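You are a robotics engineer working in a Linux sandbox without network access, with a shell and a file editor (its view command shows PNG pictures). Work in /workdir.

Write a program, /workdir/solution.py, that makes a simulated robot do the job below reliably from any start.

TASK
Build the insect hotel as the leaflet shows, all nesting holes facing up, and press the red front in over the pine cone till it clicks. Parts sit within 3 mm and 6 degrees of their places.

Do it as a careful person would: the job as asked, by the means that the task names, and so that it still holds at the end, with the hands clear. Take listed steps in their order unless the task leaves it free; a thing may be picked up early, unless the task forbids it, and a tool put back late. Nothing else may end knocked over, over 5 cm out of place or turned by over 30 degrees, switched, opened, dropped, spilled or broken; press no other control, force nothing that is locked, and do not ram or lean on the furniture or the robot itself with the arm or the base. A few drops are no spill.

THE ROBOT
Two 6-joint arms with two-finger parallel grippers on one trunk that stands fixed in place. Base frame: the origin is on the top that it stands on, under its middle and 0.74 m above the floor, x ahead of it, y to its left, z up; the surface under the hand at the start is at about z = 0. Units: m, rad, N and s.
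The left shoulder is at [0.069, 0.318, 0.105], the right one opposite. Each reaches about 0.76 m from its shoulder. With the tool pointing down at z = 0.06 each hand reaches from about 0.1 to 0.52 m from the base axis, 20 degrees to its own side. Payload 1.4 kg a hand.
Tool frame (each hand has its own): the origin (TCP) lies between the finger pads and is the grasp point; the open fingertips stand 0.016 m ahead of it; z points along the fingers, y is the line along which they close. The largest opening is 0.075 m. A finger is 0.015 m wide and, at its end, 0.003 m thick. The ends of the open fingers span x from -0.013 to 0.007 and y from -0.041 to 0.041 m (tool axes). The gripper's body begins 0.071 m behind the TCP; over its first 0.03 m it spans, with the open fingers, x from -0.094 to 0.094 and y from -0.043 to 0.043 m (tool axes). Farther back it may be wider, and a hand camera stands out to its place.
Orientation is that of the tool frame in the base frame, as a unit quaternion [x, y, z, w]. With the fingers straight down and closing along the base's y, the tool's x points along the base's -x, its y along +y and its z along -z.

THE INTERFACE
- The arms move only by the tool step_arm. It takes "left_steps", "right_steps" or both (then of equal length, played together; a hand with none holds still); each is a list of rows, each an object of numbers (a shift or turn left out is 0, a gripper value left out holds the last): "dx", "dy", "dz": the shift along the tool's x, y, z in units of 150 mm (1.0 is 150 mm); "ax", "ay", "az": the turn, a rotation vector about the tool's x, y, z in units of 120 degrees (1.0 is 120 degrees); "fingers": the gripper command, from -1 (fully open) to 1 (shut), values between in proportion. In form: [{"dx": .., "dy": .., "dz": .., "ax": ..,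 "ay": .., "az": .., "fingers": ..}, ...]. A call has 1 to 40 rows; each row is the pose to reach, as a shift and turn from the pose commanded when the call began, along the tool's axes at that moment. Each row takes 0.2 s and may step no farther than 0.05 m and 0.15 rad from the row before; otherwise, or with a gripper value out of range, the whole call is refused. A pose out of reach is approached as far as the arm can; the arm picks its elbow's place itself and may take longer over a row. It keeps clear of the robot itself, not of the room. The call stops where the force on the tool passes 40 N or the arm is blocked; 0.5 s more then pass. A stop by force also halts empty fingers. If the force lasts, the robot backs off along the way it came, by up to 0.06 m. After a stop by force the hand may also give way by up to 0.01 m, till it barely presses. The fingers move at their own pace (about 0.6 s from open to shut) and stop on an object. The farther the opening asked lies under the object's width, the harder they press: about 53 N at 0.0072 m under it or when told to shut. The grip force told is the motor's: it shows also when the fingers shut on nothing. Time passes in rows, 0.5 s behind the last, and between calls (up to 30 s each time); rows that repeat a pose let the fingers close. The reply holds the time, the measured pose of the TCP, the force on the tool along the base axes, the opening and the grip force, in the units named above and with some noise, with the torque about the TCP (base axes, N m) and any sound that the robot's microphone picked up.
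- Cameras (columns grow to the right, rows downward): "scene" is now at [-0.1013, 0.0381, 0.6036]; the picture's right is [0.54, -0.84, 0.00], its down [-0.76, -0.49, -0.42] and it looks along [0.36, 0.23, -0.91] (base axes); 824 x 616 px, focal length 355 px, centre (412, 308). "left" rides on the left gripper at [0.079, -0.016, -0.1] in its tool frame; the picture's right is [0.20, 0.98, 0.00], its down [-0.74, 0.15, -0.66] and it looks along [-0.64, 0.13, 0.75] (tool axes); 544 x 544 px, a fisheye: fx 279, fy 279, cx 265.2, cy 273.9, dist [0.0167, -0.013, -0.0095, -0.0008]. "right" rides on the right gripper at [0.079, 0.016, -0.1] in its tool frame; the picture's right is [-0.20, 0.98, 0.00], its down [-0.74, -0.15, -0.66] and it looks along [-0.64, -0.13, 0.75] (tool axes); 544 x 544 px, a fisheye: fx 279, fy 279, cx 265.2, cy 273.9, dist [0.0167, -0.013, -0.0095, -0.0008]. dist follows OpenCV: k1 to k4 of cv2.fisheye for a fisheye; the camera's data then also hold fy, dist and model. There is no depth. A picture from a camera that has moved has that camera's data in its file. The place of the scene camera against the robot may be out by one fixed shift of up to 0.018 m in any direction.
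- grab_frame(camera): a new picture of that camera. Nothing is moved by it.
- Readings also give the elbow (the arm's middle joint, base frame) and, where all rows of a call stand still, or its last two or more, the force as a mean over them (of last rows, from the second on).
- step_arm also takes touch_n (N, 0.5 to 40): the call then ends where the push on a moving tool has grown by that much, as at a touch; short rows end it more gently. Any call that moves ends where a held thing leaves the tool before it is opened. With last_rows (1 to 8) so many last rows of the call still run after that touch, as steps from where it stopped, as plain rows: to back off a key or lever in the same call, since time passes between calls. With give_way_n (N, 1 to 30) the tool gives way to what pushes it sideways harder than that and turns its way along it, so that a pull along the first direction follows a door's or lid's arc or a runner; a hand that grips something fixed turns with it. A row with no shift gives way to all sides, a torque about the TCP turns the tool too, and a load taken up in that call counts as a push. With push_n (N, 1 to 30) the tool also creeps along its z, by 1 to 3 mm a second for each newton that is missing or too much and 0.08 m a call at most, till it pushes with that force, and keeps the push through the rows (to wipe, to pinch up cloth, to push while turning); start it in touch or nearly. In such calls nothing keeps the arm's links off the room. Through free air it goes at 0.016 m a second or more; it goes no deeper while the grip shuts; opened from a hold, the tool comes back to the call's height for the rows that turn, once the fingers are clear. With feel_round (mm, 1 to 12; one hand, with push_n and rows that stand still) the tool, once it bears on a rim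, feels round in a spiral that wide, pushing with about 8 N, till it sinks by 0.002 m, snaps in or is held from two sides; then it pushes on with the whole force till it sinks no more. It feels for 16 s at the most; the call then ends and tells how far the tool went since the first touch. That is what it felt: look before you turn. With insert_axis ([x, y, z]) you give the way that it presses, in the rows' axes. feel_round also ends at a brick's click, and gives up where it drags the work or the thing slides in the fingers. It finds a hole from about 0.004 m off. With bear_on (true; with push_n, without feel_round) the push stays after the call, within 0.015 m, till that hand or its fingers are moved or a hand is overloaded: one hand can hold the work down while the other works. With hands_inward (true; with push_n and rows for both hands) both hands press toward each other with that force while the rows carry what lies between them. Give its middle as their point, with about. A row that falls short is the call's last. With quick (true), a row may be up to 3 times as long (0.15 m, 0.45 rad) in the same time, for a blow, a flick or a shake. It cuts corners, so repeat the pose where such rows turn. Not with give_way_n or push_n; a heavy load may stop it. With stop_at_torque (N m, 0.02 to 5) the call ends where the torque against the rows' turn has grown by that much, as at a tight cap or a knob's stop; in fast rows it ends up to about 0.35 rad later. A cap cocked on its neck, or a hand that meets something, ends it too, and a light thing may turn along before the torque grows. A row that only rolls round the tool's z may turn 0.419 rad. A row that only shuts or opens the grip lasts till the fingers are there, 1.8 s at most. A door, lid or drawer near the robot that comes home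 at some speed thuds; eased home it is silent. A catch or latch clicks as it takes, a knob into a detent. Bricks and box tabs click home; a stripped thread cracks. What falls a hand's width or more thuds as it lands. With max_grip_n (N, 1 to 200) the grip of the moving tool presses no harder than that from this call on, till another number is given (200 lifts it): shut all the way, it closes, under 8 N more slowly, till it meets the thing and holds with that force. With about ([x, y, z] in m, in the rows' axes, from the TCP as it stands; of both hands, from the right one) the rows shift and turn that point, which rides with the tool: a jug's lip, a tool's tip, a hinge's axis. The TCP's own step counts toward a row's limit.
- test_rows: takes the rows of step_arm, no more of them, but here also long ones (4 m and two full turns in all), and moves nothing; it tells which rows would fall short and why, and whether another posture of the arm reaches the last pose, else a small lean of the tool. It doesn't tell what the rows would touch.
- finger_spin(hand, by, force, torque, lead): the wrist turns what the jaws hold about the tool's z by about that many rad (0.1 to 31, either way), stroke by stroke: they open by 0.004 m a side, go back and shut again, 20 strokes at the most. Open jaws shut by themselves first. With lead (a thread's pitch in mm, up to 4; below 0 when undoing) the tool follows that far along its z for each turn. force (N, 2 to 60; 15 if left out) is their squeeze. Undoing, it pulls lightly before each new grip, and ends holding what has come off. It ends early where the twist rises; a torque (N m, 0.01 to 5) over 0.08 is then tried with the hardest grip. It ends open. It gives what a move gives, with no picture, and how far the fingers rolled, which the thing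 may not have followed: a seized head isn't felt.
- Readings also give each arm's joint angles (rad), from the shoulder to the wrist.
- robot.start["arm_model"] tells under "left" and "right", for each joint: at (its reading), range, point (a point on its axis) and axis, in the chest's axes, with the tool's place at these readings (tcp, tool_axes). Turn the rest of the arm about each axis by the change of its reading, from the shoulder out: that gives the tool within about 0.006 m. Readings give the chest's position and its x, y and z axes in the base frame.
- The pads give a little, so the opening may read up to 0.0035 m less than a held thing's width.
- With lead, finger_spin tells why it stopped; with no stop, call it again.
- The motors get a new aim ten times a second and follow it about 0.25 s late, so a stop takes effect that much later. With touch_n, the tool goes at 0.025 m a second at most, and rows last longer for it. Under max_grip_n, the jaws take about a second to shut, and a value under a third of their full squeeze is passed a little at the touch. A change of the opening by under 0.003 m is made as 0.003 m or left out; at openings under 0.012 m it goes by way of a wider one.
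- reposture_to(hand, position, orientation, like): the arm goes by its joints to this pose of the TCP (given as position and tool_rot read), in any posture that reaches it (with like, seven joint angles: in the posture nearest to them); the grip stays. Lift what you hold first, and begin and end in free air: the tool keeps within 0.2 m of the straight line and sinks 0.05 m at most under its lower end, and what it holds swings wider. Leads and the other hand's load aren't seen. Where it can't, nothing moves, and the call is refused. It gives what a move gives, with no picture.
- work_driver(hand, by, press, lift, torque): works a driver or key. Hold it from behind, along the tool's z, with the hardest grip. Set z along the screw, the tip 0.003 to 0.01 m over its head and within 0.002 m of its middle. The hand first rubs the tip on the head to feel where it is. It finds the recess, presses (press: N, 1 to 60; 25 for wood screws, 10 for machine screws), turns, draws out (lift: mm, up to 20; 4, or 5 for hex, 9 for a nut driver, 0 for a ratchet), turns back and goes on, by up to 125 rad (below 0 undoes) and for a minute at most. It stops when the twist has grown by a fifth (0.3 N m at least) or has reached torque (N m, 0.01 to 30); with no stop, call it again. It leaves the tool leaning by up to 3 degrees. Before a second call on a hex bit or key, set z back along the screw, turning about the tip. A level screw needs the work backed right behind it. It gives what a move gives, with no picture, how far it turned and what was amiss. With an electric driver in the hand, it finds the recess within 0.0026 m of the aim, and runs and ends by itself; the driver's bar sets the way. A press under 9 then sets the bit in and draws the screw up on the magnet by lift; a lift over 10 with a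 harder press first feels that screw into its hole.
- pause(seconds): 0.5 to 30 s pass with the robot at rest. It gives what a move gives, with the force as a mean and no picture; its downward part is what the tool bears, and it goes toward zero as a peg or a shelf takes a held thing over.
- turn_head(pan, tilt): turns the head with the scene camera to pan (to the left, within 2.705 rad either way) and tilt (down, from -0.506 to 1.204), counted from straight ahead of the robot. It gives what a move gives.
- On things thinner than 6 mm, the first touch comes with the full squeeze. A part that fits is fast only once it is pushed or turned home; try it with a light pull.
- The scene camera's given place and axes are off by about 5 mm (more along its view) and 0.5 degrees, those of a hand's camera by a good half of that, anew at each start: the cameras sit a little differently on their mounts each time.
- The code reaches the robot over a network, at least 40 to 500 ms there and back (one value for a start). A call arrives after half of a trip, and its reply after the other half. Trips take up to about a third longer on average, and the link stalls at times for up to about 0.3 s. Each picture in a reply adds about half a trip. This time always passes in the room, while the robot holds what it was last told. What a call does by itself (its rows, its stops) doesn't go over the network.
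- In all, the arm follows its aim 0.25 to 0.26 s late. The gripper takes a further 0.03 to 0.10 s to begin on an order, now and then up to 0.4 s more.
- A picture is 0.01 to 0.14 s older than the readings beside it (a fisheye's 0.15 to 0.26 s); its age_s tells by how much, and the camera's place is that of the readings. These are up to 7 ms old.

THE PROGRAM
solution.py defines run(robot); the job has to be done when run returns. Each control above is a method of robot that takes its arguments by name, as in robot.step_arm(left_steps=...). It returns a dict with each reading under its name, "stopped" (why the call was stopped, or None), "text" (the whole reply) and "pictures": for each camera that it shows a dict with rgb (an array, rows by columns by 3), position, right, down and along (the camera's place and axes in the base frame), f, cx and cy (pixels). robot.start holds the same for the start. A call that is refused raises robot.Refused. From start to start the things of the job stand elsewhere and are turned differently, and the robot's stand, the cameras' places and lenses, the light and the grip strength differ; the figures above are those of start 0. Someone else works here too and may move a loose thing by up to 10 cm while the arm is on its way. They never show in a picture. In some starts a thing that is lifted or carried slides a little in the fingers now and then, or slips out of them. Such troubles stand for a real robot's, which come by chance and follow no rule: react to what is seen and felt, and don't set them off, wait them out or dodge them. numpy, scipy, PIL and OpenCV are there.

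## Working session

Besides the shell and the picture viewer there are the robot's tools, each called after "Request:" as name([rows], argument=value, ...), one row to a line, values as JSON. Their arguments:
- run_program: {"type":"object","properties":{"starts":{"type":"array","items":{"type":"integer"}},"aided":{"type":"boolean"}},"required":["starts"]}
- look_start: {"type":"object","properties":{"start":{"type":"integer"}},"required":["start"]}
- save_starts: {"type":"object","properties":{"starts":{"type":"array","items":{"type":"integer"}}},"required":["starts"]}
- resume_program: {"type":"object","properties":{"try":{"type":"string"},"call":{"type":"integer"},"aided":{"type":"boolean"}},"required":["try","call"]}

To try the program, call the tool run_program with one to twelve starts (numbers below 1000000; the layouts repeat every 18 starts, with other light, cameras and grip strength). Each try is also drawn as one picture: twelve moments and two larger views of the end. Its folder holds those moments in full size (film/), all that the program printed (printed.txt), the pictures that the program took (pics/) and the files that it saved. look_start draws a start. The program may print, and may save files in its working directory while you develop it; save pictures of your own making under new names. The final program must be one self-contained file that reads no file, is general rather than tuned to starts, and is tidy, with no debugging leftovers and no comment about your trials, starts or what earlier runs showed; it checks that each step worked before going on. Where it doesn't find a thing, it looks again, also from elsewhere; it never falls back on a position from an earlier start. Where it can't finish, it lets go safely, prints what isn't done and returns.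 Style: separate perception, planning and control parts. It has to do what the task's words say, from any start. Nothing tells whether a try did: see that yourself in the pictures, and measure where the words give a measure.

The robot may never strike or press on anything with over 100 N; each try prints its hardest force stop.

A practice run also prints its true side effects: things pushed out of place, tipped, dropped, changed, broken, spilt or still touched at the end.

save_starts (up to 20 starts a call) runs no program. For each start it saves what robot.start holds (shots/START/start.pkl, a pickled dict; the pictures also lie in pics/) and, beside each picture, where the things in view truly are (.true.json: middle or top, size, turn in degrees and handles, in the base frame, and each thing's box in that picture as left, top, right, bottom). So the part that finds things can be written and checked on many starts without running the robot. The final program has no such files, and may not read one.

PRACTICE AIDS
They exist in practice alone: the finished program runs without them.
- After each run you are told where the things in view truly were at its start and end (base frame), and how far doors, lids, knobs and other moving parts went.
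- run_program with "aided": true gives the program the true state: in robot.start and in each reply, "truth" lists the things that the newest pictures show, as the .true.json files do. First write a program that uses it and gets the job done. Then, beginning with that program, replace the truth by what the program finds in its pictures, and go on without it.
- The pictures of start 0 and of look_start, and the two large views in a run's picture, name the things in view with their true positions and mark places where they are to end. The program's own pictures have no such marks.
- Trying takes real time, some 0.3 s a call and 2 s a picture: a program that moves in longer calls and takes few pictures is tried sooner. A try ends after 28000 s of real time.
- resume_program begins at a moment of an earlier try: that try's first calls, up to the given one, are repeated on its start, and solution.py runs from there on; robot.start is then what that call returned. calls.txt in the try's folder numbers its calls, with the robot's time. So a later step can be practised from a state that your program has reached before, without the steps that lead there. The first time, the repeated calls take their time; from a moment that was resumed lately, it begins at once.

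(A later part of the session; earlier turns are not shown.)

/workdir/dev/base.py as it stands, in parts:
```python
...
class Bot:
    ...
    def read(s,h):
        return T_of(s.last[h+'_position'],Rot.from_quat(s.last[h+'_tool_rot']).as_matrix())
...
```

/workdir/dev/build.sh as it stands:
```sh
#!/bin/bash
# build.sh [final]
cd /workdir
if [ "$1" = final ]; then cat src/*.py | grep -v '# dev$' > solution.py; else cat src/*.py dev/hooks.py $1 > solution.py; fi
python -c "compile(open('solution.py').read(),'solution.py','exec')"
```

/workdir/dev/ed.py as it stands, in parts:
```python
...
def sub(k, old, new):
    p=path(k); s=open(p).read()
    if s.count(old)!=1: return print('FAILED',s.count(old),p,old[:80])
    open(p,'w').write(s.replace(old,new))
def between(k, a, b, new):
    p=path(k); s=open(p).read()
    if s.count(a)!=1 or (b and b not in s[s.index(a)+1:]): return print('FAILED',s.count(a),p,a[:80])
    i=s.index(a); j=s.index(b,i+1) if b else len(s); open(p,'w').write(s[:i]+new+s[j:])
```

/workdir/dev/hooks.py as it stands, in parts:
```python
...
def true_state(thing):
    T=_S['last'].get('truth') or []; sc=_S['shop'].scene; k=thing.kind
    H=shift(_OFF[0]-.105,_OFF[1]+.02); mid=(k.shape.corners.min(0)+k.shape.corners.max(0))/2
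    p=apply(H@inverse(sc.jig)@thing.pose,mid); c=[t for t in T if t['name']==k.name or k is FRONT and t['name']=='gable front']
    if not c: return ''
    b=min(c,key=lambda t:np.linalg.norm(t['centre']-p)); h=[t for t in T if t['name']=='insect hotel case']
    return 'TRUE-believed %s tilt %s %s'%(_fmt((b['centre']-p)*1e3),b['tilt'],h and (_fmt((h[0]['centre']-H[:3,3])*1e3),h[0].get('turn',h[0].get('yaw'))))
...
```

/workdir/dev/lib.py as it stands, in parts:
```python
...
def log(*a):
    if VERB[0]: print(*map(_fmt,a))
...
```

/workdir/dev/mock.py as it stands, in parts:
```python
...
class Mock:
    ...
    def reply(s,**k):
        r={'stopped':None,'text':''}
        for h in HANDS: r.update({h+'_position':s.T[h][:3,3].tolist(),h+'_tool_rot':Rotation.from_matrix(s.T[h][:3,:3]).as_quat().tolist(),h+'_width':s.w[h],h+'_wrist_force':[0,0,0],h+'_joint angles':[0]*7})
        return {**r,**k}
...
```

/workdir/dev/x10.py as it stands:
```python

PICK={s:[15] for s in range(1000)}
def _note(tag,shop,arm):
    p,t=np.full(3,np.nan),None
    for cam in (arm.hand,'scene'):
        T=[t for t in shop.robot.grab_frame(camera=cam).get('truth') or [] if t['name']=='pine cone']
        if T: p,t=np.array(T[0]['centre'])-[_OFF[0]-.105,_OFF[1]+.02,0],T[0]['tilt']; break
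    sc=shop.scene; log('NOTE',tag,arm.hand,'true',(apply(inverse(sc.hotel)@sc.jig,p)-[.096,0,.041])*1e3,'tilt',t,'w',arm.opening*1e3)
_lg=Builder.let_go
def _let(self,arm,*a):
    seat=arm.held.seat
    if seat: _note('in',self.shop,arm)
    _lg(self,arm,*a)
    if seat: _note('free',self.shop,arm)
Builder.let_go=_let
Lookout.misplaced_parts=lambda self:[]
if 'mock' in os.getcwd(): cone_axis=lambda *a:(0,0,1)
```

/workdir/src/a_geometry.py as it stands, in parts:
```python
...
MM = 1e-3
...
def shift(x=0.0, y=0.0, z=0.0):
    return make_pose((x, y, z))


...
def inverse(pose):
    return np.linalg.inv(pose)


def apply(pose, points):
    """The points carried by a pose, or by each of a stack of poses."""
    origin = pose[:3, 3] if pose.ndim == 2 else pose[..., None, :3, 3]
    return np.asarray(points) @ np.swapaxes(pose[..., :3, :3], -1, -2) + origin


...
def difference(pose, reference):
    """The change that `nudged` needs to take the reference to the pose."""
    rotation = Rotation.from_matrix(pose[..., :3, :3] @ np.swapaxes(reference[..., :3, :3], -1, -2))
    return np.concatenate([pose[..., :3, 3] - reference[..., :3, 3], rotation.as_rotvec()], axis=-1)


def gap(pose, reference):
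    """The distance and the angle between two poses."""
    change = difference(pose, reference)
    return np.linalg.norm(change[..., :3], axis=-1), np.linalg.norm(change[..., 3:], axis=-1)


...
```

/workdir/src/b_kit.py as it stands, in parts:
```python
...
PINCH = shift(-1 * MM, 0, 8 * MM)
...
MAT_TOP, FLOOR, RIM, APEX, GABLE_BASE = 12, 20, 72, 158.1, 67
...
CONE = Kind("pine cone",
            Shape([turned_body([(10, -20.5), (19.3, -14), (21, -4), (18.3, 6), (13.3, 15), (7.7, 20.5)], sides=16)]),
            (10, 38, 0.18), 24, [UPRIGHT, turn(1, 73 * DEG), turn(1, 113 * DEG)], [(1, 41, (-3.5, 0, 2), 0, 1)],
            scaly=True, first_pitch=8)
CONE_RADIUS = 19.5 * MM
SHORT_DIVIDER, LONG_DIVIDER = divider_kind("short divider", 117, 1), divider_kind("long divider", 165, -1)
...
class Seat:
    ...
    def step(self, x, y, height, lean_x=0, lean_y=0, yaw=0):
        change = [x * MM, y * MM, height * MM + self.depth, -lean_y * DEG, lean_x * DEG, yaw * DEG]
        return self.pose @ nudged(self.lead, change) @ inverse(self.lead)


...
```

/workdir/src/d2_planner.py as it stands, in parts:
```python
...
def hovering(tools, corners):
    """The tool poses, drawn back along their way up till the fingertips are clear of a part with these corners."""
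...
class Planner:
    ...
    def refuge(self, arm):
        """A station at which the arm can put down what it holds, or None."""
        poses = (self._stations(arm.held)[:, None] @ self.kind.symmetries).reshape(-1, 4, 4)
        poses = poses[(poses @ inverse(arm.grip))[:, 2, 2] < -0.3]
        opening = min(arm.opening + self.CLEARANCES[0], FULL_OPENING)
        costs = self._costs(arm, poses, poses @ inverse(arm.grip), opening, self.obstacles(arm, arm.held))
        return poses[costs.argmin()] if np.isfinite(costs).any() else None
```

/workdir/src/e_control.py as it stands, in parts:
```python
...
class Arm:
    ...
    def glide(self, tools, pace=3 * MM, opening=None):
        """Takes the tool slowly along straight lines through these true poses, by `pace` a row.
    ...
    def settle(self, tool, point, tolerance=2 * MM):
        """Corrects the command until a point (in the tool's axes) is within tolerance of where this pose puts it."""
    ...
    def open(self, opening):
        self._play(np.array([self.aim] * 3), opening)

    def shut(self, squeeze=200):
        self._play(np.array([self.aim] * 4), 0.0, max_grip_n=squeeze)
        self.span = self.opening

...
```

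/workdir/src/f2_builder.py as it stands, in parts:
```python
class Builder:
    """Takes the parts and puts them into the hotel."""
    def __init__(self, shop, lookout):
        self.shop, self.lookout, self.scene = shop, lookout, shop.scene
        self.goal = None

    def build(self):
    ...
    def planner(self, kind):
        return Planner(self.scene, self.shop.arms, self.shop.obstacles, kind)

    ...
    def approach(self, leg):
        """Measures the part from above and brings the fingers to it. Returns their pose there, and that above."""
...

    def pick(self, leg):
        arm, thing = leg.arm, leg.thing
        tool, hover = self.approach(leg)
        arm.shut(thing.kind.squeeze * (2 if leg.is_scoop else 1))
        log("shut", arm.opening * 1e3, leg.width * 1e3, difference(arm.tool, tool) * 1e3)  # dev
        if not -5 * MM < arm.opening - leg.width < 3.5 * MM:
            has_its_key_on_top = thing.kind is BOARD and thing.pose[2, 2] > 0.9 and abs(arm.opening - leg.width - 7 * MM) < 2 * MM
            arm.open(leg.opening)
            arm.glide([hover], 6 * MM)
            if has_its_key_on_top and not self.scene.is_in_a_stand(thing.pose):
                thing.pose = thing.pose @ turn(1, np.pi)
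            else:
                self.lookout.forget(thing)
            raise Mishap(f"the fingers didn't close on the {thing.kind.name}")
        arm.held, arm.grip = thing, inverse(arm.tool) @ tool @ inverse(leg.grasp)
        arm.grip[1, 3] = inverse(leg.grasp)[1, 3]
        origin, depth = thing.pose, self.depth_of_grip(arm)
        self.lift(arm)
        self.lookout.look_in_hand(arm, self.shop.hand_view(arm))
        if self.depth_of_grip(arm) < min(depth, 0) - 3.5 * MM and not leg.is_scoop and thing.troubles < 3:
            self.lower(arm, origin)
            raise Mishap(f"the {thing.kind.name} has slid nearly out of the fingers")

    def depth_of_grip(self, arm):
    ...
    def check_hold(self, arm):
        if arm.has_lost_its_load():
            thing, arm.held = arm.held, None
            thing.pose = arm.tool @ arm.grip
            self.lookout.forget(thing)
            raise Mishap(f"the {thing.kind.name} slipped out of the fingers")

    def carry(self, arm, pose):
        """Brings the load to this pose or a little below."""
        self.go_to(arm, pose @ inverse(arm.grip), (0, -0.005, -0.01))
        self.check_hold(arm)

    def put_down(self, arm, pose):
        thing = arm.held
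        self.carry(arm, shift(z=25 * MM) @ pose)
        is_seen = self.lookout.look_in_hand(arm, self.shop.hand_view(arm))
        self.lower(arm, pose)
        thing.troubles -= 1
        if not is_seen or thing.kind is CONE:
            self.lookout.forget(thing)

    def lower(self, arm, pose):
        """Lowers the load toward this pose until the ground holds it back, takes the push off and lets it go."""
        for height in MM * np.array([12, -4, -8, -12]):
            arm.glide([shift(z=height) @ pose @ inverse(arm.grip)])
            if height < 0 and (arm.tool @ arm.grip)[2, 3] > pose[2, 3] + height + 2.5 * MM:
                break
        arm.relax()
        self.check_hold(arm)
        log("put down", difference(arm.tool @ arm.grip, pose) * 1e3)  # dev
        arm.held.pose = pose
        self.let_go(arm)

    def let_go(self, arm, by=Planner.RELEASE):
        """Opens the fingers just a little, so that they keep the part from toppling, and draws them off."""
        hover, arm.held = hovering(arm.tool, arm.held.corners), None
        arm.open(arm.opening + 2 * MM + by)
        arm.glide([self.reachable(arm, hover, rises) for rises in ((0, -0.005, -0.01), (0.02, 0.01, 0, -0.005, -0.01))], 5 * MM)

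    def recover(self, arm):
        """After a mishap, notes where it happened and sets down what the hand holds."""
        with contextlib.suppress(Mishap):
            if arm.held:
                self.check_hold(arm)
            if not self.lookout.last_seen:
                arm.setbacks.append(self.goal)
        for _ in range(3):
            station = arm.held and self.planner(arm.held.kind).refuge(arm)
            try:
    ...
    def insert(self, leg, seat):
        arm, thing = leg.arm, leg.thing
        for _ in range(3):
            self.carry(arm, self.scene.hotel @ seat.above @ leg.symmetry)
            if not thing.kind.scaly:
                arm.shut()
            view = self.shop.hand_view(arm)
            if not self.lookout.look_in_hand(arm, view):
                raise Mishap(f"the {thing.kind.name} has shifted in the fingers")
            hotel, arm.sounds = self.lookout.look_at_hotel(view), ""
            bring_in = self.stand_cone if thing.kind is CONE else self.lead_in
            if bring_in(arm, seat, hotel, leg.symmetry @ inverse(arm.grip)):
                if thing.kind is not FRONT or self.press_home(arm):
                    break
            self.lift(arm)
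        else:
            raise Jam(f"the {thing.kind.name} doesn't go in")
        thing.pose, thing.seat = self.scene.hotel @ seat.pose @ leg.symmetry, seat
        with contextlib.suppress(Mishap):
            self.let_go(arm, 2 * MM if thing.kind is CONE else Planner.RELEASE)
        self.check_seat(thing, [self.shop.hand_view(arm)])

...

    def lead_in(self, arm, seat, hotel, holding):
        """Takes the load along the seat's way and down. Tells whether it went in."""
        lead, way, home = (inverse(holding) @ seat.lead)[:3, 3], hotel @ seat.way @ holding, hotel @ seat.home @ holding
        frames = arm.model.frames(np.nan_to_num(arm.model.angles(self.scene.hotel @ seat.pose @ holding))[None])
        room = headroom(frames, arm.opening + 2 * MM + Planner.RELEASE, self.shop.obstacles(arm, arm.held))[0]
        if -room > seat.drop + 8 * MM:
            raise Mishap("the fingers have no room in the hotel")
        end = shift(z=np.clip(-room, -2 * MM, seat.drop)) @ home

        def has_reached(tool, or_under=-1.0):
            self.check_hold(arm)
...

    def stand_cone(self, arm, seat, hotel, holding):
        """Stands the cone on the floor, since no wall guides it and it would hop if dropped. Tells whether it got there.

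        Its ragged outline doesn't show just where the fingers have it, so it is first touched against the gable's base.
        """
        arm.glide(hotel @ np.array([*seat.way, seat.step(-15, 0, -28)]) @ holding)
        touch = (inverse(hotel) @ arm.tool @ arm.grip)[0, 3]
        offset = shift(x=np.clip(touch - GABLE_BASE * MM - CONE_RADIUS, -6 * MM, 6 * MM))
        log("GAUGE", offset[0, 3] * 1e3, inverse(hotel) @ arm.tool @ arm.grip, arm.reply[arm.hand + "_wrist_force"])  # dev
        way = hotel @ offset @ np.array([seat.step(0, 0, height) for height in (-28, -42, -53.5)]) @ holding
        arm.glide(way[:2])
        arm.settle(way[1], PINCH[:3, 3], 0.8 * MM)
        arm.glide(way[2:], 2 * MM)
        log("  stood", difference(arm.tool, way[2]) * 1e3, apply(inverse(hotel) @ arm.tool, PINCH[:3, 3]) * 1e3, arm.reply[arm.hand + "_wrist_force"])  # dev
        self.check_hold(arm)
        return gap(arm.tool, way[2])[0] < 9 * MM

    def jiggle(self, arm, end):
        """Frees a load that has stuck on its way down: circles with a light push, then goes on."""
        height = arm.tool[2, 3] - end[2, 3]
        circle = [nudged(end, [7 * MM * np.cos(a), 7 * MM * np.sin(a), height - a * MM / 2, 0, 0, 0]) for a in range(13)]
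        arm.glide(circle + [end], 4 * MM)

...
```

```bash
cd /workdir; cp -r src bak/src_run038; cat > /tmp/e.py <<'E'
exec(open('/workdir/dev/ed.py').read())
sub('b_','[(1, 41, (-3.5, 0, 2), 0, 1)]','[(1, 41, (-2.5, 0, 2), 0, 1)]')
sub('b_','CONE_RADIUS = 19.5 * MM','CONE_RADIUS, ROOM_FOR_FINGERS = 19.5 * MM, 93.8 * MM')
sub('f2','''        self.goal = None
''','''        self.goal, self.regrips = None, 0
''')
sub('f2','''    def pick(self, leg):
        arm, thing = leg.arm, leg.thing
        tool, hover = self.approach(leg)
        arm.shut(''','''    def pick(self, leg):
        self.take(leg, *self.approach(leg))

    def take(self, leg, tool, hover):
        """Shuts the fingers, which are about at the pose `tool`, on the part and lifts it."""
        arm, thing = leg.arm, leg.thing
        arm.shut(''')
sub('f2','''            self.lower(arm, origin)
''','''            self.lower(arm, origin)
            self.let_go(arm)
''')
sub('f2','''        self.lower(arm, pose)
        thing.troubles -= 1
''','''        self.lower(arm, pose)
        self.let_go(arm)
        thing.troubles -= 1
''')
sub('f2','''until the ground holds it back, takes the push off and lets it go."""''','''until the ground holds it back, and takes the push off."""''')
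sub('f2','''        arm.held.pose = pose
        self.let_go(arm)
''','''        arm.held.pose = pose

    def grip_anew(self, leg):
        """Stands the load on the table and moves the fingers to where they were meant to have it."""
        arm, thing = leg.arm, leg.thing
        self.regrips += 1
        station = self.planner(thing.kind).refuge(arm)
        if station is not None:
            self.carry(arm, shift(z=25 * MM) @ station)
            self.lower(arm, station)
            thing.pose, arm.held = arm.tool @ arm.grip, None
            tool = thing.pose @ leg.grasp
            arm.open(arm.opening + 8 * MM)
            arm.glide([tool])
            arm.settle(tool, PINCH[:3, 3], 0.8 * MM)
            log("  anew", difference(arm.tool, tool) * 1e3, true_state(thing))  # dev
            self.take(leg, tool, hovering(tool, thing.corners))
''')
sub('f2','''            bring_in = self.stand_cone if thing.kind is CONE else self.lead_in
            if bring_in(arm, seat, hotel, leg.symmetry @ inverse(arm.grip)):
''','''            if (self.stand_cone if thing.kind is CONE else self.lead_in)(leg, seat, hotel):
''')
sub('f2','''    def lead_in(self, arm, seat, hotel, holding):
        """Takes the load along the seat's way and down. Tells whether it went in."""
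''','''    def lead_in(self, leg, seat, hotel):
        """Takes the load along the seat's way and down. Tells whether it went in."""
        arm, holding = leg.arm, leg.symmetry @ inverse(leg.arm.grip)
''')
between('f2','    def stand_cone(','    def jiggle(','''    def stand_cone(self, leg, seat, hotel):
        """Stands the cone on the floor, since no wall guides it and it would hop if dropped. Tells whether it got there.

        Its ragged outline doesn't show just where the fingers have it, so it is first touched against the gable's base.
        Down in the gable the fingers have one place only: a cone that is held too far from that is gripped anew.
        """
        arm, holding = leg.arm, leg.symmetry @ inverse(leg.arm.grip)
        arm.glide(hotel @ np.array([*seat.way, seat.step(-15, 0, -28)]) @ holding)
        self.check_hold(arm)
        touch = (inverse(hotel) @ arm.tool @ arm.grip)[0, 3]
        offset = shift(x=np.clip(touch - GABLE_BASE * MM - CONE_RADIUS, -6 * MM, 6 * MM))
        holding = inverse(seat.pose) @ offset @ seat.pose @ holding
        arm.grip = inverse(holding) @ leg.symmetry
        log("GAUGE", offset[0, 3] * 1e3, "pinch", (seat.pose @ holding @ PINCH)[:3, 3] * 1e3, arm.reply[arm.hand + "_wrist_force"])  # dev
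        if abs((seat.pose @ holding @ PINCH)[0, 3] - ROOM_FOR_FINGERS) > (1.6 + 0.25 * self.regrips) * MM:
            arm.glide(hotel @ np.array([*seat.way[::-1], seat.above]) @ holding, 6 * MM)
            self.grip_anew(leg)
            return False
        way = hotel @ np.array([seat.step(0, 0, height) for height in (-28, -42, -53.5)]) @ holding
        arm.glide(way[:2])
        arm.settle(way[1], PINCH[:3, 3], 0.8 * MM)
        arm.glide(way[2:], 2 * MM)
        log("  stood", difference(arm.tool, way[2]) * 1e3, apply(inverse(hotel) @ arm.tool, PINCH[:3, 3]) * 1e3, arm.reply[arm.hand + "_wrist_force"])  # dev
        self.check_hold(arm)
        return gap(arm.tool, way[2])[0] < 9 * MM

''')
E
python /tmp/e.py; cat dev/ed.py; grep -n "self.lower\|def stand_cone\|def jiggle" src/f2_builder.py
cat >> dev/x10.py <<'E'
E
bash dev/build.sh dev/x10.py; timeout 500 python dev/mock.py 241 dev/x10.py >/tmp/m.out 2>&1; tail -3 /tmp/m.out; grep "GAUGE\|anew\|stood\|MISHAP\|shut\|HIT\|put down\|CONE\|GIVEN" /tmp/mock/m_start241/log.txt | cut -c1-200
```

```text
import glob
def path(k): return k if '/' in k else glob.glob('/workdir/src/%s_*.py'%k.rstrip('_'))[0]
def sub(k, old, new):
    p=path(k); s=open(p).read()
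    if s.count(old)!=1: return print('FAILED',s.count(old),p,old[:80])
    open(p,'w').write(s.replace(old,new))
def between(k, a, b, new):
    p=path(k); s=open(p).read()
    if s.count(a)!=1 or (b and b not in s[s.index(a)+1:]): return print('FAILED',s.count(a),p,a[:80])
    i=s.index(a); j=s.index(b,i+1) if b else len(s); open(p,'w').write(s[:i]+new+s[j:])
148:            self.lower(arm, origin)
182:        self.lower(arm, pose)
206:            self.lower(arm, station)
328:    def stand_cone(self, leg, seat, hotel):
354:    def jiggle(self, arm, end):
mock 241 calls 558 cpu 107 bad [(0, 196), (1, 248), (2, 59), (3, 68), (4, 108), (5, 113), (6, 90), (7, 83), (8, 98), (9, 118), (10, 113), (11, 374), (12, 180), (13, 192), (14, 197), (15, 7), (16, 305), (17, 346), (18, 235)] mishaps 8 hits 0
  78   40 shut 40.6 41 [-0.7 1.0 -1.0 0.5 4.0 4.4]
  83   40 GAUGE -4.93 pinch [87.4 -0.0 41.5] [0, 0, 0]
  91   41 put down [0.5 -0.2 -12.2 -1.9 3.8 1.1]
  93   41   anew [0.11 -0.28 -0.22 -0.90 -0.66 -0.08] 
  94   41 shut 39 41 [0.02 -0.28 -0.24 -0.91 -0.13 -0.01]
 101   42 GAUGE -4.83 pinch [88.6 0.0 42.3] [0, 0, 0]
 109   43 put down [0.5 -0.2 -12.2 -1.8 3.6 1.1]
 111   43   anew [0.01 -0.43 -0.33 -1.30 -0.03 0.00] 
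 112   43 shut 36.4 41 [-0.16 -0.55 -0.93 -2.78 0.96 0.13]
 119   44 GAUGE -4.78 pinch [88.4 0.0 41.6] [0, 0, 0]
 127   45 put down [0.5 -0.2 -12.2 -1.8 3.5 1.1]
 130   45   anew [0.07 -0.43 -0.55 -1.84 -0.43 -0.04] 
 131   45 shut 31 41 [0.07 -0.43 -0.55 -1.84 -0.43 -0.04]
 133   45 MISHAP the fingers didn't close on the pine cone
 151   48 shut 41 41 [0.82 -0.52 -0.89 -2.58 -0.01 -2.04]
 157   49 GAUGE -4.83 pinch [88.6 0.0 41.6] [0, 0, 0]
 165   50 put down [0.5 -0.1 -12.1 -0.6 2.3 2.5]
 167   50   anew [-0.00 0.00 -0.00 0.00 -0.00 0.00] 
 168   50 shut 38.6 41 [-0.1 -0.6 -0.7 -3.4 0.6 0.2]
 175   51 GAUGE -4.81 pinch [88.1 0.0 41.8] [0, 0, 0]
 183   52 put down [0.5 -0.0 -12.0 -0.5 2.2 2.5]
 185   52   anew [0.01 -0.00 0.00 -0.00 -0.04 -0.02] 
 186   52 shut 35 41 [-0.1 -0.6 -0.7 -3.3 0.4 0.2]
 188   52 MISHAP the fingers didn't close on the pine cone
 206   55 shut 41 41 [0.0 -0.5 -0.9 -3.3 -2.3 -3.0]
 212   56 GAUGE -4.83 pinch [88.1 0.0 41.5] [0, 0, 0]
 220   57 put down [1.8 -0.3 -12.2 -2.3 -3.2 -7.0]
 222   57   anew [0.48 0.18 -0.07 0.52 -2.72 -0.45] 
 223   57 shut 38.6 41 [0.42 -0.13 -0.65 -1.65 -2.30 -0.44]
 230   58 GAUGE -4.81 pinch [88.3 0.0 41.8] [0, 0, 0]
 238   59 put down [1.8 -0.3 -12.2 -2.3 -3.1 -6.9]
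 240   59   anew [0.07 -0.23 -0.05 -1.02 -0.49 -0.12] 
 241   59 shut 34.8 41 [0.05 -0.36 -0.61 -2.45 -0.21 -0.12]
 243   59 MISHAP the fingers didn't close on the pine cone
 261   62 shut 41.2 41 [-0.17 -0.48 -0.91 -2.61 0.22 0.26]
 267   63 GAUGE -4.86 pinch [88.1 -0.0 41.6] [0, 0, 0]
 275   64 put down [0.5 0.0 -11.9 0.6 2.0 2.8]
 277   64   anew [0.54 -0.04 0.00 0.07 -0.07 0.25] 
 278   64 shut 38.2 41 [0.5 -0.7 -0.7 -3.6 0.3 0.3]
 285   65 GAUGE -4.82 pinch [88.0 -0.0 41.8] [0, 0, 0]
 293   66 put down [0.5 0.1 -11.9 0.8 2.0 2.8]
 295   66   anew [0.53 -0.04 0.00 0.07 -0.07 0.33] 
 296   66 shut 34.2 41 [0.5 -0.6 -0.7 -3.4 0.3 0.3]
 298   66 MISHAP the fingers didn't close on the pine cone
 316   70 shut 41.4 41 [-0.99 -0.39 -0.84 -2.52 -0.15 2.53]
 322   70 GAUGE -4.92 pinch [87.6 -0.0 41.7] [0, 0, 0]
 330   71 put down [0.5 -0.1 -12.1 -1.1 2.7 2.2]
 332   71   anew [-0.00 0.00 -0.00 0.00 -0.00 0.00] 
 333   71 shut 38 41 [-0.13 -0.50 -0.66 -3.05 0.73 0.27]
 340   72 GAUGE -4.82 pinch [88.2 0.0 41.8] [0, 0, 0]
 348   73 put down [0.5 -0.1 -12.1 -1.0 2.6 2.1]
 350   73   anew [-0.00 -0.15 -0.03 -0.63 0.00 -0.00] 
 351   73 shut 34.6 41 [-0.11 -0.27 -0.60 -2.06 0.63 0.24]
 353   73 MISHAP the fingers didn't close on the pine cone
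 371   77 shut 41.2 41 [-0.80 -0.44 -0.89 -2.60 0.07 2.03]
 377   77 GAUGE -4.87 pinch [88.2 -0.0 41.6] [0, 0, 0]
 385   78 put down [0.5 0.0 -11.9 0.6 2.0 2.8]
 387   78   anew [0.28 -0.03 0.01 0.13 1.37 -0.60] 
 388   78 shut 38 41 [0.2 -0.7 -0.7 -3.5 1.7 -0.6]
 395   79 GAUGE -4.82 pinch [88.0 -0.0 41.8] [0, 0, 0]
 403   80 put down [0.5 0.1 -11.9 0.8 2.0 2.8]
 405   80   anew [0.15 -0.01 0.01 0.12 0.91 0.40] 
 406   80 shut 34 41 [0.1 -0.6 -0.7 -3.3 1.2 0.4]
 408   80 MISHAP the fingers didn't close on the pine cone
 426   84 shut 40.8 41 [-0.65 -0.43 -0.88 -2.57 0.41 1.72]
 432   84 GAUGE -4.89 pinch [87.9 -0.0 41.6] [0, 0, 0]
 440   85 put down [0.5 -0.1 -12.1 -0.6 2.3 2.5]
 442   85   anew [0.12 -0.01 0.01 -0.02 -0.68 -0.32] 
 443   85 shut 38.4 41 [0.0 -0.6 -0.7 -3.4 -0.1 -0.1]
 450   86 GAUGE -4.82 pinch [88.2 0.0 41.8] [0, 0, 0]
 458   87 put down [0.5 -0.0 -12.0 -0.4 2.2 2.5]
 460   87   anew [-0.00 0.00 -0.00 0.00 -0.00 0.00] 
 461   87 shut 34.2 41 [-0.1 -0.5 -0.7 -3.2 0.5 0.2]
 463   87 MISHAP the fingers didn't close on the pine cone
 481   90 shut 40.8 41 [-0.69 -0.44 -0.88 -2.58 0.39 1.85]
 487   91 GAUGE -4.89 pinch [87.9 -0.0 41.6] [0, 0, 0]
 495   92 put down [0.5 -0.1 -12.1 -0.6 2.3 2.5]
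 497   92   anew [0.13 -0.01 0.01 -0.02 -0.70 -0.33] 
 498   92 shut 38.2 41 [0.0 -0.6 -0.7 -3.4 -0.1 -0.1]
 505   93 GAUGE -4.82 pinch [88.2 0.0 41.8] [0, 0, 0]
 513   94 put down [0.5 -0.0 -12.0 -0.4 2.2 2.4]
 515   94   anew [-0.00 0.00 -0.00 0.00 -0.00 0.00] 
 516   94 shut 34.2 41 [-0.1 -0.5 -0.7 -3.2 0.5 0.2]
 518   94 MISHAP the fingers didn't close on the pine cone
 536   98 shut 41 41 [-0.49 -0.45 -0.87 -2.60 -0.35 1.35]
 542   98 GAUGE -4.89 pinch [88.0 -0.0 41.6] [0, 0, 0]
 544   98   stood [0.17 0.45 0.05 1.97 -0.79 1.34] [88.1 0.5 40.2] [0, 0, 0]
 553  100 CONE 0.0663 0.867 [-3.3 -3.2]  130
 555  102 CONE 0.0705 0.8 [-6.6 7.0]  131
 557  103 CONE 0.0854 0.867 [-0.90 0.10]  132
```

```bash
cd /workdir; cp dev/x10.py dev/x12.py; cat >> dev/x12.py <<'E'
_bi=Builder.__init__
def _init(self,*a):
    _bi(self,*a); self.regrips=-7
Builder.__init__=_init
_ga=Builder.grip_anew
def _anew(self,leg):
    self.regrips=max(self.regrips,-1); _ga(self,leg)
Builder.grip_anew=_anew
E
bash dev/build.sh dev/x12.py
```

```text
(no output)
```

Request:
run_program(starts=[250,251,252,253,254,255,256,257,259,276], aided=true)

```text
start 250: the program ran to its end; ended at 520 s after 149 calls; force stops 0; side effects: none; picture: runs/039_start250/film.png
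truly, at the start (base frame, m): short divider middle [0.4, -0.195, 0.038], turned 0.0 degrees; long divider middle [0.4, -0.255, 0.038], turned 0.0 degrees; bamboo tube middle [0.191, 0.255, 0.034], turned -8.0 degrees; bamboo tube middle [0.194, 0.311, 0.034], turned 28.0 degrees; bamboo tube middle [0.186, 0.048, 0.034], turned 33.0 degrees; bamboo tube middle [0.16, 0.151, 0.012], turned -77.0 degrees; bamboo tube middle [0.331, 0.414, 0.012], turned 4.0 degrees; bamboo tube middle [0.305, 0.26, 0.046], turned 160.0 degrees; bamboo tube middle [0.35, 0.198, 0.046], turned 31.0 degrees; bamboo tube middle [0.305, 0.14, 0.046], turned -100.0 degrees; drilled block middle [0.171, -0.232, 0.034], turned -154.0 degrees; drilled block middle [0.158, -0.173, 0.012], turned 111.0 degrees; drilled block middle [0.252, -0.31, 0.046], turned -90.0 degrees; nesting brick middle [0.271, -0.443, 0.044], turned 117.0 degrees; reed bundle middle [0.383, 0.119, 0.046], turned 79.0 degrees; pine cone middle [0.461, 0.124, 0.033], turned 60.0 degrees
truly, at the end (base frame, m): short divider middle [0.4, -0.195, 0.038], turned 0.0 degrees; long divider middle [0.4, -0.255, 0.038], turned 0.0 degrees; bamboo tube middle [0.191, 0.255, 0.034], turned -8.0 degrees; bamboo tube middle [0.194, 0.311, 0.034], turned 28.0 degrees; bamboo tube middle [0.186, 0.048, 0.034], turned 33.0 degrees; bamboo tube middle [0.16, 0.151, 0.012], turned -77.0 degrees; bamboo tube middle [0.331, 0.414, 0.012], turned 4.0 degrees; bamboo tube middle [0.305, 0.26, 0.046], turned 160.0 degrees; bamboo tube middle [0.35, 0.198, 0.046], turned 31.0 degrees; bamboo tube middle [0.305, 0.14, 0.046], turned -100.0 degrees; drilled block middle [0.171, -0.232, 0.034], turned -154.0 degrees; drilled block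 middle [0.158, -0.173, 0.012], turned 111.0 degrees; drilled block middle [0.252, -0.31, 0.046], turned -90.0 degrees; nesting brick middle [0.271, -0.443, 0.044], turned 117.0 degrees; reed bundle middle [0.383, 0.119, 0.046], turned 79.0 degrees; pine cone middle [0.39, -0.031, 0.041], turned 165.0 degrees

start 251: the program ran to its end; ended at 324 s after 110 calls; force stops 0; side effects: none; picture: runs/039_start251/film.png
truly, at the start (base frame, m): short divider middle [0.4, -0.145, 0.038], turned 0.0 degrees; long divider middle [0.4, -0.205, 0.038], turned 0.0 degrees; bamboo tube middle [0.217, 0.414, 0.046], turned 28.0 degrees; bamboo tube middle [0.149, 0.038, 0.034], turned -76.0 degrees; bamboo tube middle [0.152, 0.304, 0.034], turned 122.0 degrees; bamboo tube middle [0.305, 0.37, 0.046], turned 110.0 degrees; bamboo tube middle [0.353, 0.309, 0.046], turned -16.0 degrees; bamboo tube middle [0.305, 0.25, 0.046], turned -150.0 degrees; bamboo tube middle [0.48, 0.252, 0.046], turned -99.0 degrees; drilled block middle [0.151, -0.212, 0.034], turned 22.0 degrees; drilled block middle [0.157, -0.066, 0.034], turned 158.0 degrees; drilled block middle [0.282, -0.147, 0.046], turned 96.0 degrees; nesting brick middle [0.227, -0.304, 0.046], turned -22.0 degrees; reed bundle middle [0.385, 0.19, 0.046], turned -90.0 degrees; pine cone middle [0.465, 0.168, 0.033], turned -97.0 degrees; roof board middle [0.4, -0.274, 0.052], turned 0.0 degrees
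truly, at the end (base frame, m): short divider middle [0.4, -0.145, 0.038], turned 0.0 degrees; long divider middle [0.4, -0.205, 0.038], turned 0.0 degrees; bamboo tube middle [0.217, 0.414, 0.046], turned 28.0 degrees; bamboo tube middle [0.148, 0.375, 0.034], turned 70.0 degrees; bamboo tube middle [0.149, 0.038, 0.034], turned -76.0 degrees; bamboo tube middle [0.152, 0.304, 0.034], turned 122.0 degrees; bamboo tube middle [0.305, 0.37, 0.046], turned 110.0 degrees; bamboo tube middle [0.353, 0.309, 0.046], turned -16.0 degrees; bamboo tube middle [0.305, 0.25, 0.046], turned -150.0 degrees; bamboo tube middle [0.48, 0.252, 0.046], turned -99.0 degrees; drilled block middle [0.151, -0.212, 0.034], turned 22.0 degrees; drilled block middle [0.157, -0.066, 0.034], turned 158.0 degrees; drilled block middle [0.282, -0.147, 0.046], turned 96.0 degrees; nesting brick middle [0.227, -0.304, 0.046], turned -22.0 degrees; reed bundle middle [0.385, 0.19, 0.046], turned -90.0 degrees; pine cone middle [0.391, 0.02, 0.041], turned -80.0 degrees

start 252: the program ran to its end; ended at 445 s after 147 calls; force stops 0; side effects: none; picture: runs/039_start252/film.png
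truly, at the start (base frame, m): short divider middle [0.35, 0.105, 0.038], turned 0.0 degrees; long divider middle [0.35, 0.045, 0.038], turned 0.0 degrees; bamboo tube middle [0.161, 0.562, 0.046], turned -135.0 degrees; bamboo tube middle [0.102, 0.595, 0.034], turned -171.0 degrees; bamboo tube middle [0.122, 0.463, 0.034], turned 95.0 degrees; bamboo tube middle [0.146, 0.385, 0.034], turned -48.0 degrees; bamboo tube middle [0.3, 0.649, 0.046], turned -177.0 degrees; bamboo tube middle [0.375, 0.716, 0.012], turned 179.0 degrees; bamboo tube middle [0.255, 0.5, 0.046], turned -150.0 degrees; bamboo tube middle [0.255, 0.44, 0.046], turned -100.0 degrees; drilled block middle [0.136, 0.174, 0.034], turned 155.0 degrees; drilled block middle [0.109, 0.046, 0.034], turned 7.0 degrees; drilled block middle [0.202, -0.01, 0.046], turned -90.0 degrees; nesting brick middle [0.134, -0.141, 0.034], turned 88.0 degrees; reed bundle middle [0.335, 0.44, 0.046], turned -90.0 degrees; pine cone middle [0.408, 0.445, 0.033], turned -90.0 degrees
truly, at the end (base frame, m): short divider middle [0.35, 0.105, 0.038], turned 0.0 degrees; long divider middle [0.35, 0.045, 0.038], turned 0.0 degrees; bamboo tube middle [0.102, 0.595, 0.034], turned -171.0 degrees; bamboo tube middle [0.146, 0.385, 0.034], turned -48.0 degrees; bamboo tube middle [0.255, 0.5, 0.046], turned -150.0 degrees; bamboo tube middle [0.255, 0.44, 0.046], turned -100.0 degrees; drilled block middle [0.136, 0.174, 0.034], turned 155.0 degrees; drilled block middle [0.109, 0.046, 0.034], turned 7.0 degrees; drilled block middle [0.202, -0.01, 0.046], turned -90.0 degrees; nesting brick middle [0.134, -0.141, 0.034], turned 88.0 degrees; reed bundle middle [0.335, 0.44, 0.046], turned -90.0 degrees; pine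 cone middle [0.342, 0.27, 0.041], turned -80.0 degrees; roof board middle [0.35, -0.024, 0.052], turned 0.0 degrees; roof board middle [0.35, -0.089, 0.052], turned 0.0 degrees; gable front middle [0.366, 0.57, 0.024], turned -90.0 degrees; insect hotel case middle [0.297, 0.27, 0.052], turned -90.0 degrees

start 253: the program ran to its end; ended at 415 s after 125 calls; force stops 0; side effects: none; picture: runs/039_start253/film.png
truly, at the start (base frame, m): short divider middle [0.4, 0.055, 0.038], turned 0.0 degrees; long divider middle [0.4, -0.005, 0.038], turned 0.0 degrees; bamboo tube middle [0.164, 0.567, 0.034], turned 38.0 degrees; bamboo tube middle [0.233, 0.613, 0.046], turned 91.0 degrees; bamboo tube middle [0.164, 0.478, 0.012], turned 90.0 degrees; bamboo tube middle [0.17, 0.422, 0.012], turned -88.0 degrees; bamboo tube middle [0.342, 0.611, 0.046], turned -37.0 degrees; bamboo tube middle [0.533, 0.525, 0.012], turned 90.0 degrees; bamboo tube middle [0.305, 0.45, 0.046], turned -150.0 degrees; bamboo tube middle [0.288, 0.082, 0.046], turned 119.0 degrees; drilled block middle [0.145, 0.121, 0.034], turned -174.0 degrees; drilled block middle [0.176, 0.2, 0.034], turned -41.0 degrees; drilled block middle [0.158, -0.019, 0.034], turned -170.0 degrees; nesting brick middle [0.244, -0.166, 0.046], turned 66.0 degrees; reed bundle middle [0.367, 0.363, 0.046], turned -137.0 degrees; pine cone middle [0.444, 0.356, 0.033], turned -112.0 degrees
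truly, at the end (base frame, m): short divider middle [0.4, 0.055, 0.038], turned 0.0 degrees; long divider middle [0.4, -0.005, 0.038], turned 0.0 degrees; bamboo tube middle [0.164, 0.478, 0.012], turned 90.0 degrees; bamboo tube middle [0.17, 0.422, 0.012], turned -88.0 degrees; bamboo tube middle [0.342, 0.611, 0.046], turned -37.0 degrees; bamboo tube middle [0.533, 0.525, 0.012], turned 90.0 degrees; bamboo tube middle [0.305, 0.45, 0.046], turned -150.0 degrees; bamboo tube middle [0.288, 0.082, 0.046], turned 119.0 degrees; drilled block middle [0.145, 0.121, 0.034], turned -174.0 degrees; drilled block middle [0.176, 0.2, 0.034], turned -41.0 degrees; drilled block middle [0.158, -0.019, 0.034], turned -170.0 degrees; nesting brick middle [0.244, -0.166, 0.046], turned 66.0 degrees; reed bundle middle [0.407, 0.425, 0.046], turned -141.0 degrees; pine cone middle [0.392, 0.221, 0.041], turned -50.0 degrees; roof board middle [0.4, -0.074, 0.052], turned 0.0 degrees; roof board middle [0.4, -0.139, 0.052], turned 0.0 degrees

start 254: the program ran to its end; ended at 587 s after 182 calls; force stops 0; side effects: none; picture: runs/039_start254/film.png
truly, at the start (base frame, m): short divider middle [0.4, -0.145, 0.038], turned 0.0 degrees; long divider middle [0.4, -0.205, 0.038], turned 0.0 degrees; bamboo tube middle [0.257, 0.412, 0.046], turned 51.0 degrees; bamboo tube middle [0.189, 0.415, 0.034], turned -8.0 degrees; bamboo tube middle [0.174, 0.2, 0.034], turned 145.0 degrees; bamboo tube middle [0.173, 0.28, 0.034], turned 15.0 degrees; bamboo tube middle [0.489, 0.289, 0.046], turned 45.0 degrees; bamboo tube middle [0.305, 0.31, 0.046], turned 160.0 degrees; bamboo tube middle [0.401, 0.256, 0.046], turned 26.0 degrees; bamboo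 tube middle [0.305, 0.19, 0.046], turned -100.0 degrees; drilled block middle [0.163, -0.123, 0.034], turned 162.0 degrees; drilled block middle [0.162, -0.026, 0.034], turned 11.0 degrees; drilled block middle [0.188, -0.197, 0.034], turned -26.0 degrees; nesting brick middle [0.218, -0.398, 0.042], turned 86.0 degrees; reed bundle middle [0.379, 0.158, 0.046], turned -77.0 degrees; pine cone middle [0.458, 0.195, 0.033], turned -90.0 degrees
truly, at the end (base frame, m): short divider middle [0.4, -0.145, 0.038], turned 0.0 degrees; long divider middle [0.4, -0.205, 0.038], turned 0.0 degrees; bamboo tube middle [0.257, 0.412, 0.046], turned 51.0 degrees; bamboo tube middle [0.189, 0.415, 0.034], turned -8.0 degrees; bamboo tube middle [0.174, 0.2, 0.034], turned 145.0 degrees; bamboo tube middle [0.173, 0.28, 0.034], turned 15.0 degrees; bamboo tube middle [0.489, 0.289, 0.046], turned 45.0 degrees; bamboo tube middle [0.305, 0.31, 0.046], turned 160.0 degrees; bamboo tube middle [0.401, 0.256, 0.046], turned 26.0 degrees; bamboo tube middle [0.305, 0.19, 0.046], turned -100.0 degrees; drilled block middle [0.163, -0.123, 0.034], turned 162.0 degrees; drilled block middle [0.162, -0.026, 0.034], turned 11.0 degrees; drilled block middle [0.188, -0.197, 0.034], turned -26.0 degrees; nesting brick middle [0.218, -0.398, 0.042], turned 86.0 degrees; reed bundle middle [0.379, 0.158, 0.046], turned -77.0 degrees; pine cone middle [0.392, 0.019, 0.041], turned 3.0 degrees

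start 255: the program ran to its end; ended at 370 s after 115 calls; force stops 0; side effects: none; picture: runs/039_start255/film.png
truly, at the start (base frame, m): short divider middle [0.4, -0.145, 0.038], turned 0.0 degrees; long divider middle [0.4, -0.205, 0.038], turned 0.0 degrees; bamboo tube middle [0.164, 0.316, 0.034], turned -5.0 degrees; bamboo tube middle [0.193, 0.013, 0.034], turned -16.0 degrees; bamboo tube middle [0.173, 0.107, 0.034], turned -147.0 degrees; bamboo tube middle [0.375, 0.435, 0.034], turned 80.0 degrees; bamboo tube middle [0.332, 0.417, 0.046], turned -77.0 degrees; bamboo tube middle [0.339, 0.249, 0.046], turned -88.0 degrees; bamboo tube middle [0.305, 0.19, 0.046], turned -100.0 degrees; drilled block middle [0.269, -0.129, 0.046], turned -5.0 degrees; drilled block middle [0.175, -0.068, 0.034], turned -159.0 degrees; drilled block middle [0.172, -0.143, 0.034], turned -96.0 degrees; nesting brick middle [0.215, -0.27, 0.046], turned 56.0 degrees; reed bundle middle [0.385, 0.19, 0.046], turned -90.0 degrees; pine cone middle [0.469, 0.187, 0.033], turned 16.0 degrees; roof board middle [0.4, -0.274, 0.052], turned 0.0 degrees
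truly, at the end (base frame, m): short divider middle [0.4, -0.145, 0.038], turned 0.0 degrees; long divider middle [0.4, -0.205, 0.038], turned 0.0 degrees; bamboo tube middle [0.169, 0.374, 0.034], turned 24.0 degrees; bamboo tube middle [0.164, 0.316, 0.034], turned -5.0 degrees; bamboo tube middle [0.193, 0.013, 0.034], turned -16.0 degrees; bamboo tube middle [0.173, 0.107, 0.034], turned -147.0 degrees; bamboo tube middle [0.375, 0.435, 0.034], turned 80.0 degrees; bamboo tube middle [0.332, 0.417, 0.046], turned -77.0 degrees; bamboo tube middle [0.339, 0.249, 0.046], turned -88.0 degrees; bamboo tube middle [0.305, 0.19, 0.046], turned -100.0 degrees; drilled block middle [0.269, -0.129, 0.046], turned -5.0 degrees; drilled block middle [0.175, -0.068, 0.034], turned -159.0 degrees; drilled block middle [0.172, -0.143, 0.034], turned -96.0 degrees; nesting brick middle [0.215, -0.27, 0.046], turned 56.0 degrees; reed bundle middle [0.385, 0.19, 0.046], turned -90.0 degrees; pine cone middle [0.391, 0.02, 0.041], turned 105.0 degrees

start 256: the program ran to its end; ended at 758 s after 219 calls; force stops 0; side effects: none; picture: runs/039_start256/film.png
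truly, at the start (base frame, m): short divider middle [0.4, -0.045, 0.038], turned 0.0 degrees; long divider middle [0.4, -0.105, 0.038], turned 0.0 degrees; bamboo tube middle [0.197, 0.483, 0.034], turned -164.0 degrees; bamboo tube middle [0.15, 0.121, 0.034], turned 101.0 degrees; bamboo tube middle [0.188, 0.211, 0.034], turned 52.0 degrees; bamboo tube middle [0.488, 0.388, 0.046], turned -5.0 degrees; bamboo tube middle [0.404, 0.563, 0.012], turned 0.0 degrees; bamboo tube middle [0.357, 0.378, 0.046], turned 179.0 degrees; bamboo tube middle [0.305, 0.29, 0.046], turned -100.0 degrees; drilled block middle [0.168, -0.11, 0.034], turned 103.0 degrees; drilled block middle [0.18, 0.062, 0.039], turned 110.0 degrees; drilled block middle [0.257, -0.115, 0.046], turned -10.0 degrees; nesting brick middle [0.181, -0.223, 0.041], turned -10.0 degrees; reed bundle middle [0.376, 0.267, 0.046], turned 29.0 degrees; pine cone middle [0.458, 0.295, 0.033], turned -90.0 degrees; roof board middle [0.4, -0.174, 0.052], turned 0.0 degrees
truly, at the end (base frame, m): short divider middle [0.4, -0.045, 0.038], turned 0.0 degrees; long divider middle [0.4, -0.105, 0.038], turned 0.0 degrees; bamboo tube middle [0.197, 0.483, 0.034], turned -164.0 degrees; bamboo tube middle [0.17, 0.429, 0.034], turned -9.0 degrees; bamboo tube middle [0.15, 0.121, 0.034], turned 101.0 degrees; bamboo tube middle [0.188, 0.211, 0.034], turned 52.0 degrees; bamboo tube middle [0.242, -0.021, 0.046], turned 14.0 degrees; bamboo tube middle [0.404, 0.563, 0.012], turned 0.0 degrees; bamboo tube middle [0.357, 0.378, 0.046], turned 179.0 degrees; bamboo tube middle [0.305, 0.29, 0.046], turned -100.0 degrees; drilled block middle [0.168, -0.11, 0.034], turned 103.0 degrees; drilled block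 middle [0.18, 0.062, 0.039], turned 110.0 degrees; drilled block middle [0.257, -0.115, 0.046], turned -10.0 degrees; nesting brick middle [0.181, -0.223, 0.041], turned -10.0 degrees; reed bundle middle [0.168, -0.006, 0.034], turned -56.0 degrees; pine cone middle [0.512, 0.233, 0.018], turned -88.0 degrees
Stopped: no pine cone is to be found within reach. Not put in: pine cone.

start 257: the program ran to its end; ended at 438 s after 150 calls; force stops 0; side effects: none; picture: runs/039_start257/film.png
truly, at the start (base frame, m): short divider middle [0.4, -0.145, 0.038], turned 0.0 degrees; long divider middle [0.4, -0.205, 0.038], turned 0.0 degrees; bamboo tube middle [0.165, 0.315, 0.012], turned -90.0 degrees; bamboo tube middle [0.15, 0.097, 0.034], turned -106.0 degrees; bamboo tube middle [0.173, 0.153, 0.012], turned 91.0 degrees; bamboo tube middle [0.301, 0.463, 0.012], turned -179.0 degrees; bamboo tube middle [0.305, 0.31, 0.046], turned 160.0 degrees; bamboo tube middle [0.305, 0.25, 0.046], turned -150.0 degrees; bamboo tube middle [0.305, 0.19, 0.046], turned -100.0 degrees; drilled block middle [0.166, -0.027, 0.034], turned 60.0 degrees; drilled block middle [0.165, -0.207, 0.025], turned 93.0 degrees; drilled block middle [0.145, 0.044, 0.034], turned 104.0 degrees; nesting brick middle [0.243, -0.44, 0.025], turned 11.0 degrees; reed bundle middle [0.375, 0.199, 0.046], turned -172.0 degrees; pine cone middle [0.458, 0.195, 0.033], turned -90.0 degrees; roof board middle [0.4, -0.274, 0.052], turned 0.0 degrees
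truly, at the end (base frame, m): short divider middle [0.4, -0.145, 0.038], turned 0.0 degrees; long divider middle [0.4, -0.205, 0.038], turned 0.0 degrees; bamboo tube middle [0.171, 0.4, 0.034], turned -75.0 degrees; bamboo tube middle [0.165, 0.315, 0.012], turned -90.0 degrees; bamboo tube middle [0.15, 0.097, 0.034], turned -106.0 degrees; bamboo tube middle [0.173, 0.153, 0.012], turned 91.0 degrees; bamboo tube middle [0.301, 0.463, 0.012], turned -179.0 degrees; bamboo tube middle [0.305, 0.31, 0.046], turned 160.0 degrees; bamboo tube middle [0.305, 0.25, 0.046], turned -150.0 degrees; bamboo tube middle [0.305, 0.19, 0.046], turned -100.0 degrees; drilled block middle [0.166, -0.027, 0.034], turned 60.0 degrees; drilled block middle [0.165, -0.207, 0.025], turned 93.0 degrees; drilled block middle [0.145, 0.044, 0.034], turned 104.0 degrees; nesting brick middle [0.243, -0.44, 0.025], turned 11.0 degrees; reed bundle middle [0.375, 0.199, 0.046], turned -172.0 degrees; pine cone middle [0.391, 0.02, 0.041], turned -42.0 degrees

start 259: the program ran to its end; ended at 380 s after 118 calls; force stops 0; side effects: none; picture: runs/039_start259/film.png
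truly, at the start (base frame, m): short divider middle [0.4, 0.055, 0.038], turned 0.0 degrees; long divider middle [0.4, -0.005, 0.038], turned 0.0 degrees; bamboo tube middle [0.245, 0.57, 0.046], turned -90.0 degrees; bamboo tube middle [0.189, 0.577, 0.034], turned 83.0 degrees; bamboo tube middle [0.212, 0.361, 0.046], turned -50.0 degrees; bamboo tube middle [0.158, 0.432, 0.034], turned 146.0 degrees; bamboo tube middle [0.277, 0.664, 0.012], turned -177.0 degrees; bamboo tube middle [0.536, 0.557, 0.012], turned -90.0 degrees; bamboo tube middle [0.288, 0.344, 0.046], turned 21.0 degrees; bamboo tube middle [0.305, 0.39, 0.046], turned -100.0 degrees; drilled block middle [0.154, 0.213, 0.034], turned 153.0 degrees; drilled block middle [0.248, 0.057, 0.046], turned -111.0 degrees; drilled block middle [0.161, 0.077, 0.034], turned 140.0 degrees; nesting brick middle [0.174, -0.08, 0.04], turned -132.0 degrees; reed bundle middle [0.373, 0.364, 0.046], turned -122.0 degrees; pine cone middle [0.458, 0.395, 0.033], turned -90.0 degrees
truly, at the end (base frame, m): short divider middle [0.4, 0.055, 0.038], turned 0.0 degrees; long divider middle [0.4, -0.005, 0.038], turned 0.0 degrees; bamboo tube middle [0.212, 0.361, 0.046], turned -50.0 degrees; bamboo tube middle [0.158, 0.432, 0.034], turned 146.0 degrees; bamboo tube middle [0.536, 0.557, 0.012], turned -90.0 degrees; bamboo tube middle [0.288, 0.344, 0.046], turned 21.0 degrees; bamboo tube middle [0.305, 0.39, 0.046], turned -100.0 degrees; drilled block middle [0.154, 0.213, 0.034], turned 153.0 degrees; drilled block middle [0.248, 0.057, 0.046], turned -111.0 degrees; drilled block middle [0.161, 0.077, 0.034], turned 140.0 degrees; nesting brick middle [0.174, -0.08, 0.04], turned -132.0 degrees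; reed bundle middle [0.373, 0.364, 0.046], turned -122.0 degrees; pine cone middle [0.392, 0.221, 0.041], turned -14.0 degrees; roof board middle [0.4, -0.074, 0.052], turned 0.0 degrees; roof board middle [0.4, -0.139, 0.052], turned 0.0 degrees; gable front middle [0.416, 0.52, 0.024], turned -90.0 degrees

start 276: the program ran to its end; ended at 1865 s after 430 calls; force stops 0; side effects: none; picture: runs/039_start276/film.png
truly, at the start (base frame, m): short divider middle [0.4, -0.345, 0.038], turned 0.0 degrees; long divider middle [0.4, -0.405, 0.038], turned 0.0 degrees; bamboo tube middle [0.166, 0.201, 0.012], turned 91.0 degrees; bamboo tube middle [0.193, 0.147, 0.034], turned 140.0 degrees; bamboo tube middle [0.172, 0.067, 0.012], turned -86.0 degrees; bamboo tube middle [0.145, -0.079, 0.034], turned 90.0 degrees; bamboo tube middle [0.298, 0.218, 0.046], turned 97.0 degrees; bamboo tube middle [0.393, 0.123, 0.046], turned -161.0 degrees; bamboo tube middle [0.403, 0.071, 0.046], turned 84.0 degrees; bamboo tube middle [0.305, -0.01, 0.046], turned -100.0 degrees; drilled block middle [0.278, -0.381, 0.046], turned 52.0 degrees; drilled block middle [0.165, -0.46, 0.034], turned 33.0 degrees; drilled block middle [0.189, -0.169, 0.034], turned -170.0 degrees; nesting brick middle [0.217, -0.575, 0.046], turned 168.0 degrees; reed bundle middle [0.387, 0.003, 0.046], turned 82.0 degrees; pine cone middle [0.461, 0.019, 0.033], turned 91.0 degrees
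truly, at the end (base frame, m): short divider middle [0.4, -0.345, 0.038], turned 0.0 degrees; long divider middle [0.4, -0.405, 0.038], turned 0.0 degrees; bamboo tube middle [0.166, 0.201, 0.012], turned 91.0 degrees; bamboo tube middle [0.193, 0.147, 0.034], turned 140.0 degrees; bamboo tube middle [0.172, 0.067, 0.012], turned -86.0 degrees; bamboo tube middle [0.145, -0.079, 0.034], turned 90.0 degrees; bamboo tube middle [0.298, 0.218, 0.046], turned 97.0 degrees; bamboo tube middle [0.393, 0.123, 0.046], turned -161.0 degrees; bamboo tube middle [0.403, 0.071, 0.046], turned 84.0 degrees; bamboo tube middle [0.305, -0.01, 0.046], turned -100.0 degrees; drilled block middle [0.278, -0.381, 0.046], turned 52.0 degrees; drilled block middle [0.165, -0.46, 0.034], turned 33.0 degrees; drilled block middle [0.189, -0.169, 0.034], turned -170.0 degrees; nesting brick middle [0.217, -0.575, 0.046], turned 168.0 degrees; reed bundle middle [0.415, 0.031, 0.046], turned 28.0 degrees; pine cone middle [0.461, 0.019, 0.033], turned 91.0 degrees
solution.py:2032: RuntimeWarning: Mean of empty slice.
  log("closely", kind.name, fit.pose, fit.support, solid.mean(), difference(fit.pose, thing.pose) * 1e3, view.n)  # dev
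  ret = ret.dtype.type(ret / rcount)
Stopped: every try with the pine cone went wrong. Not put in: pine cone.
```

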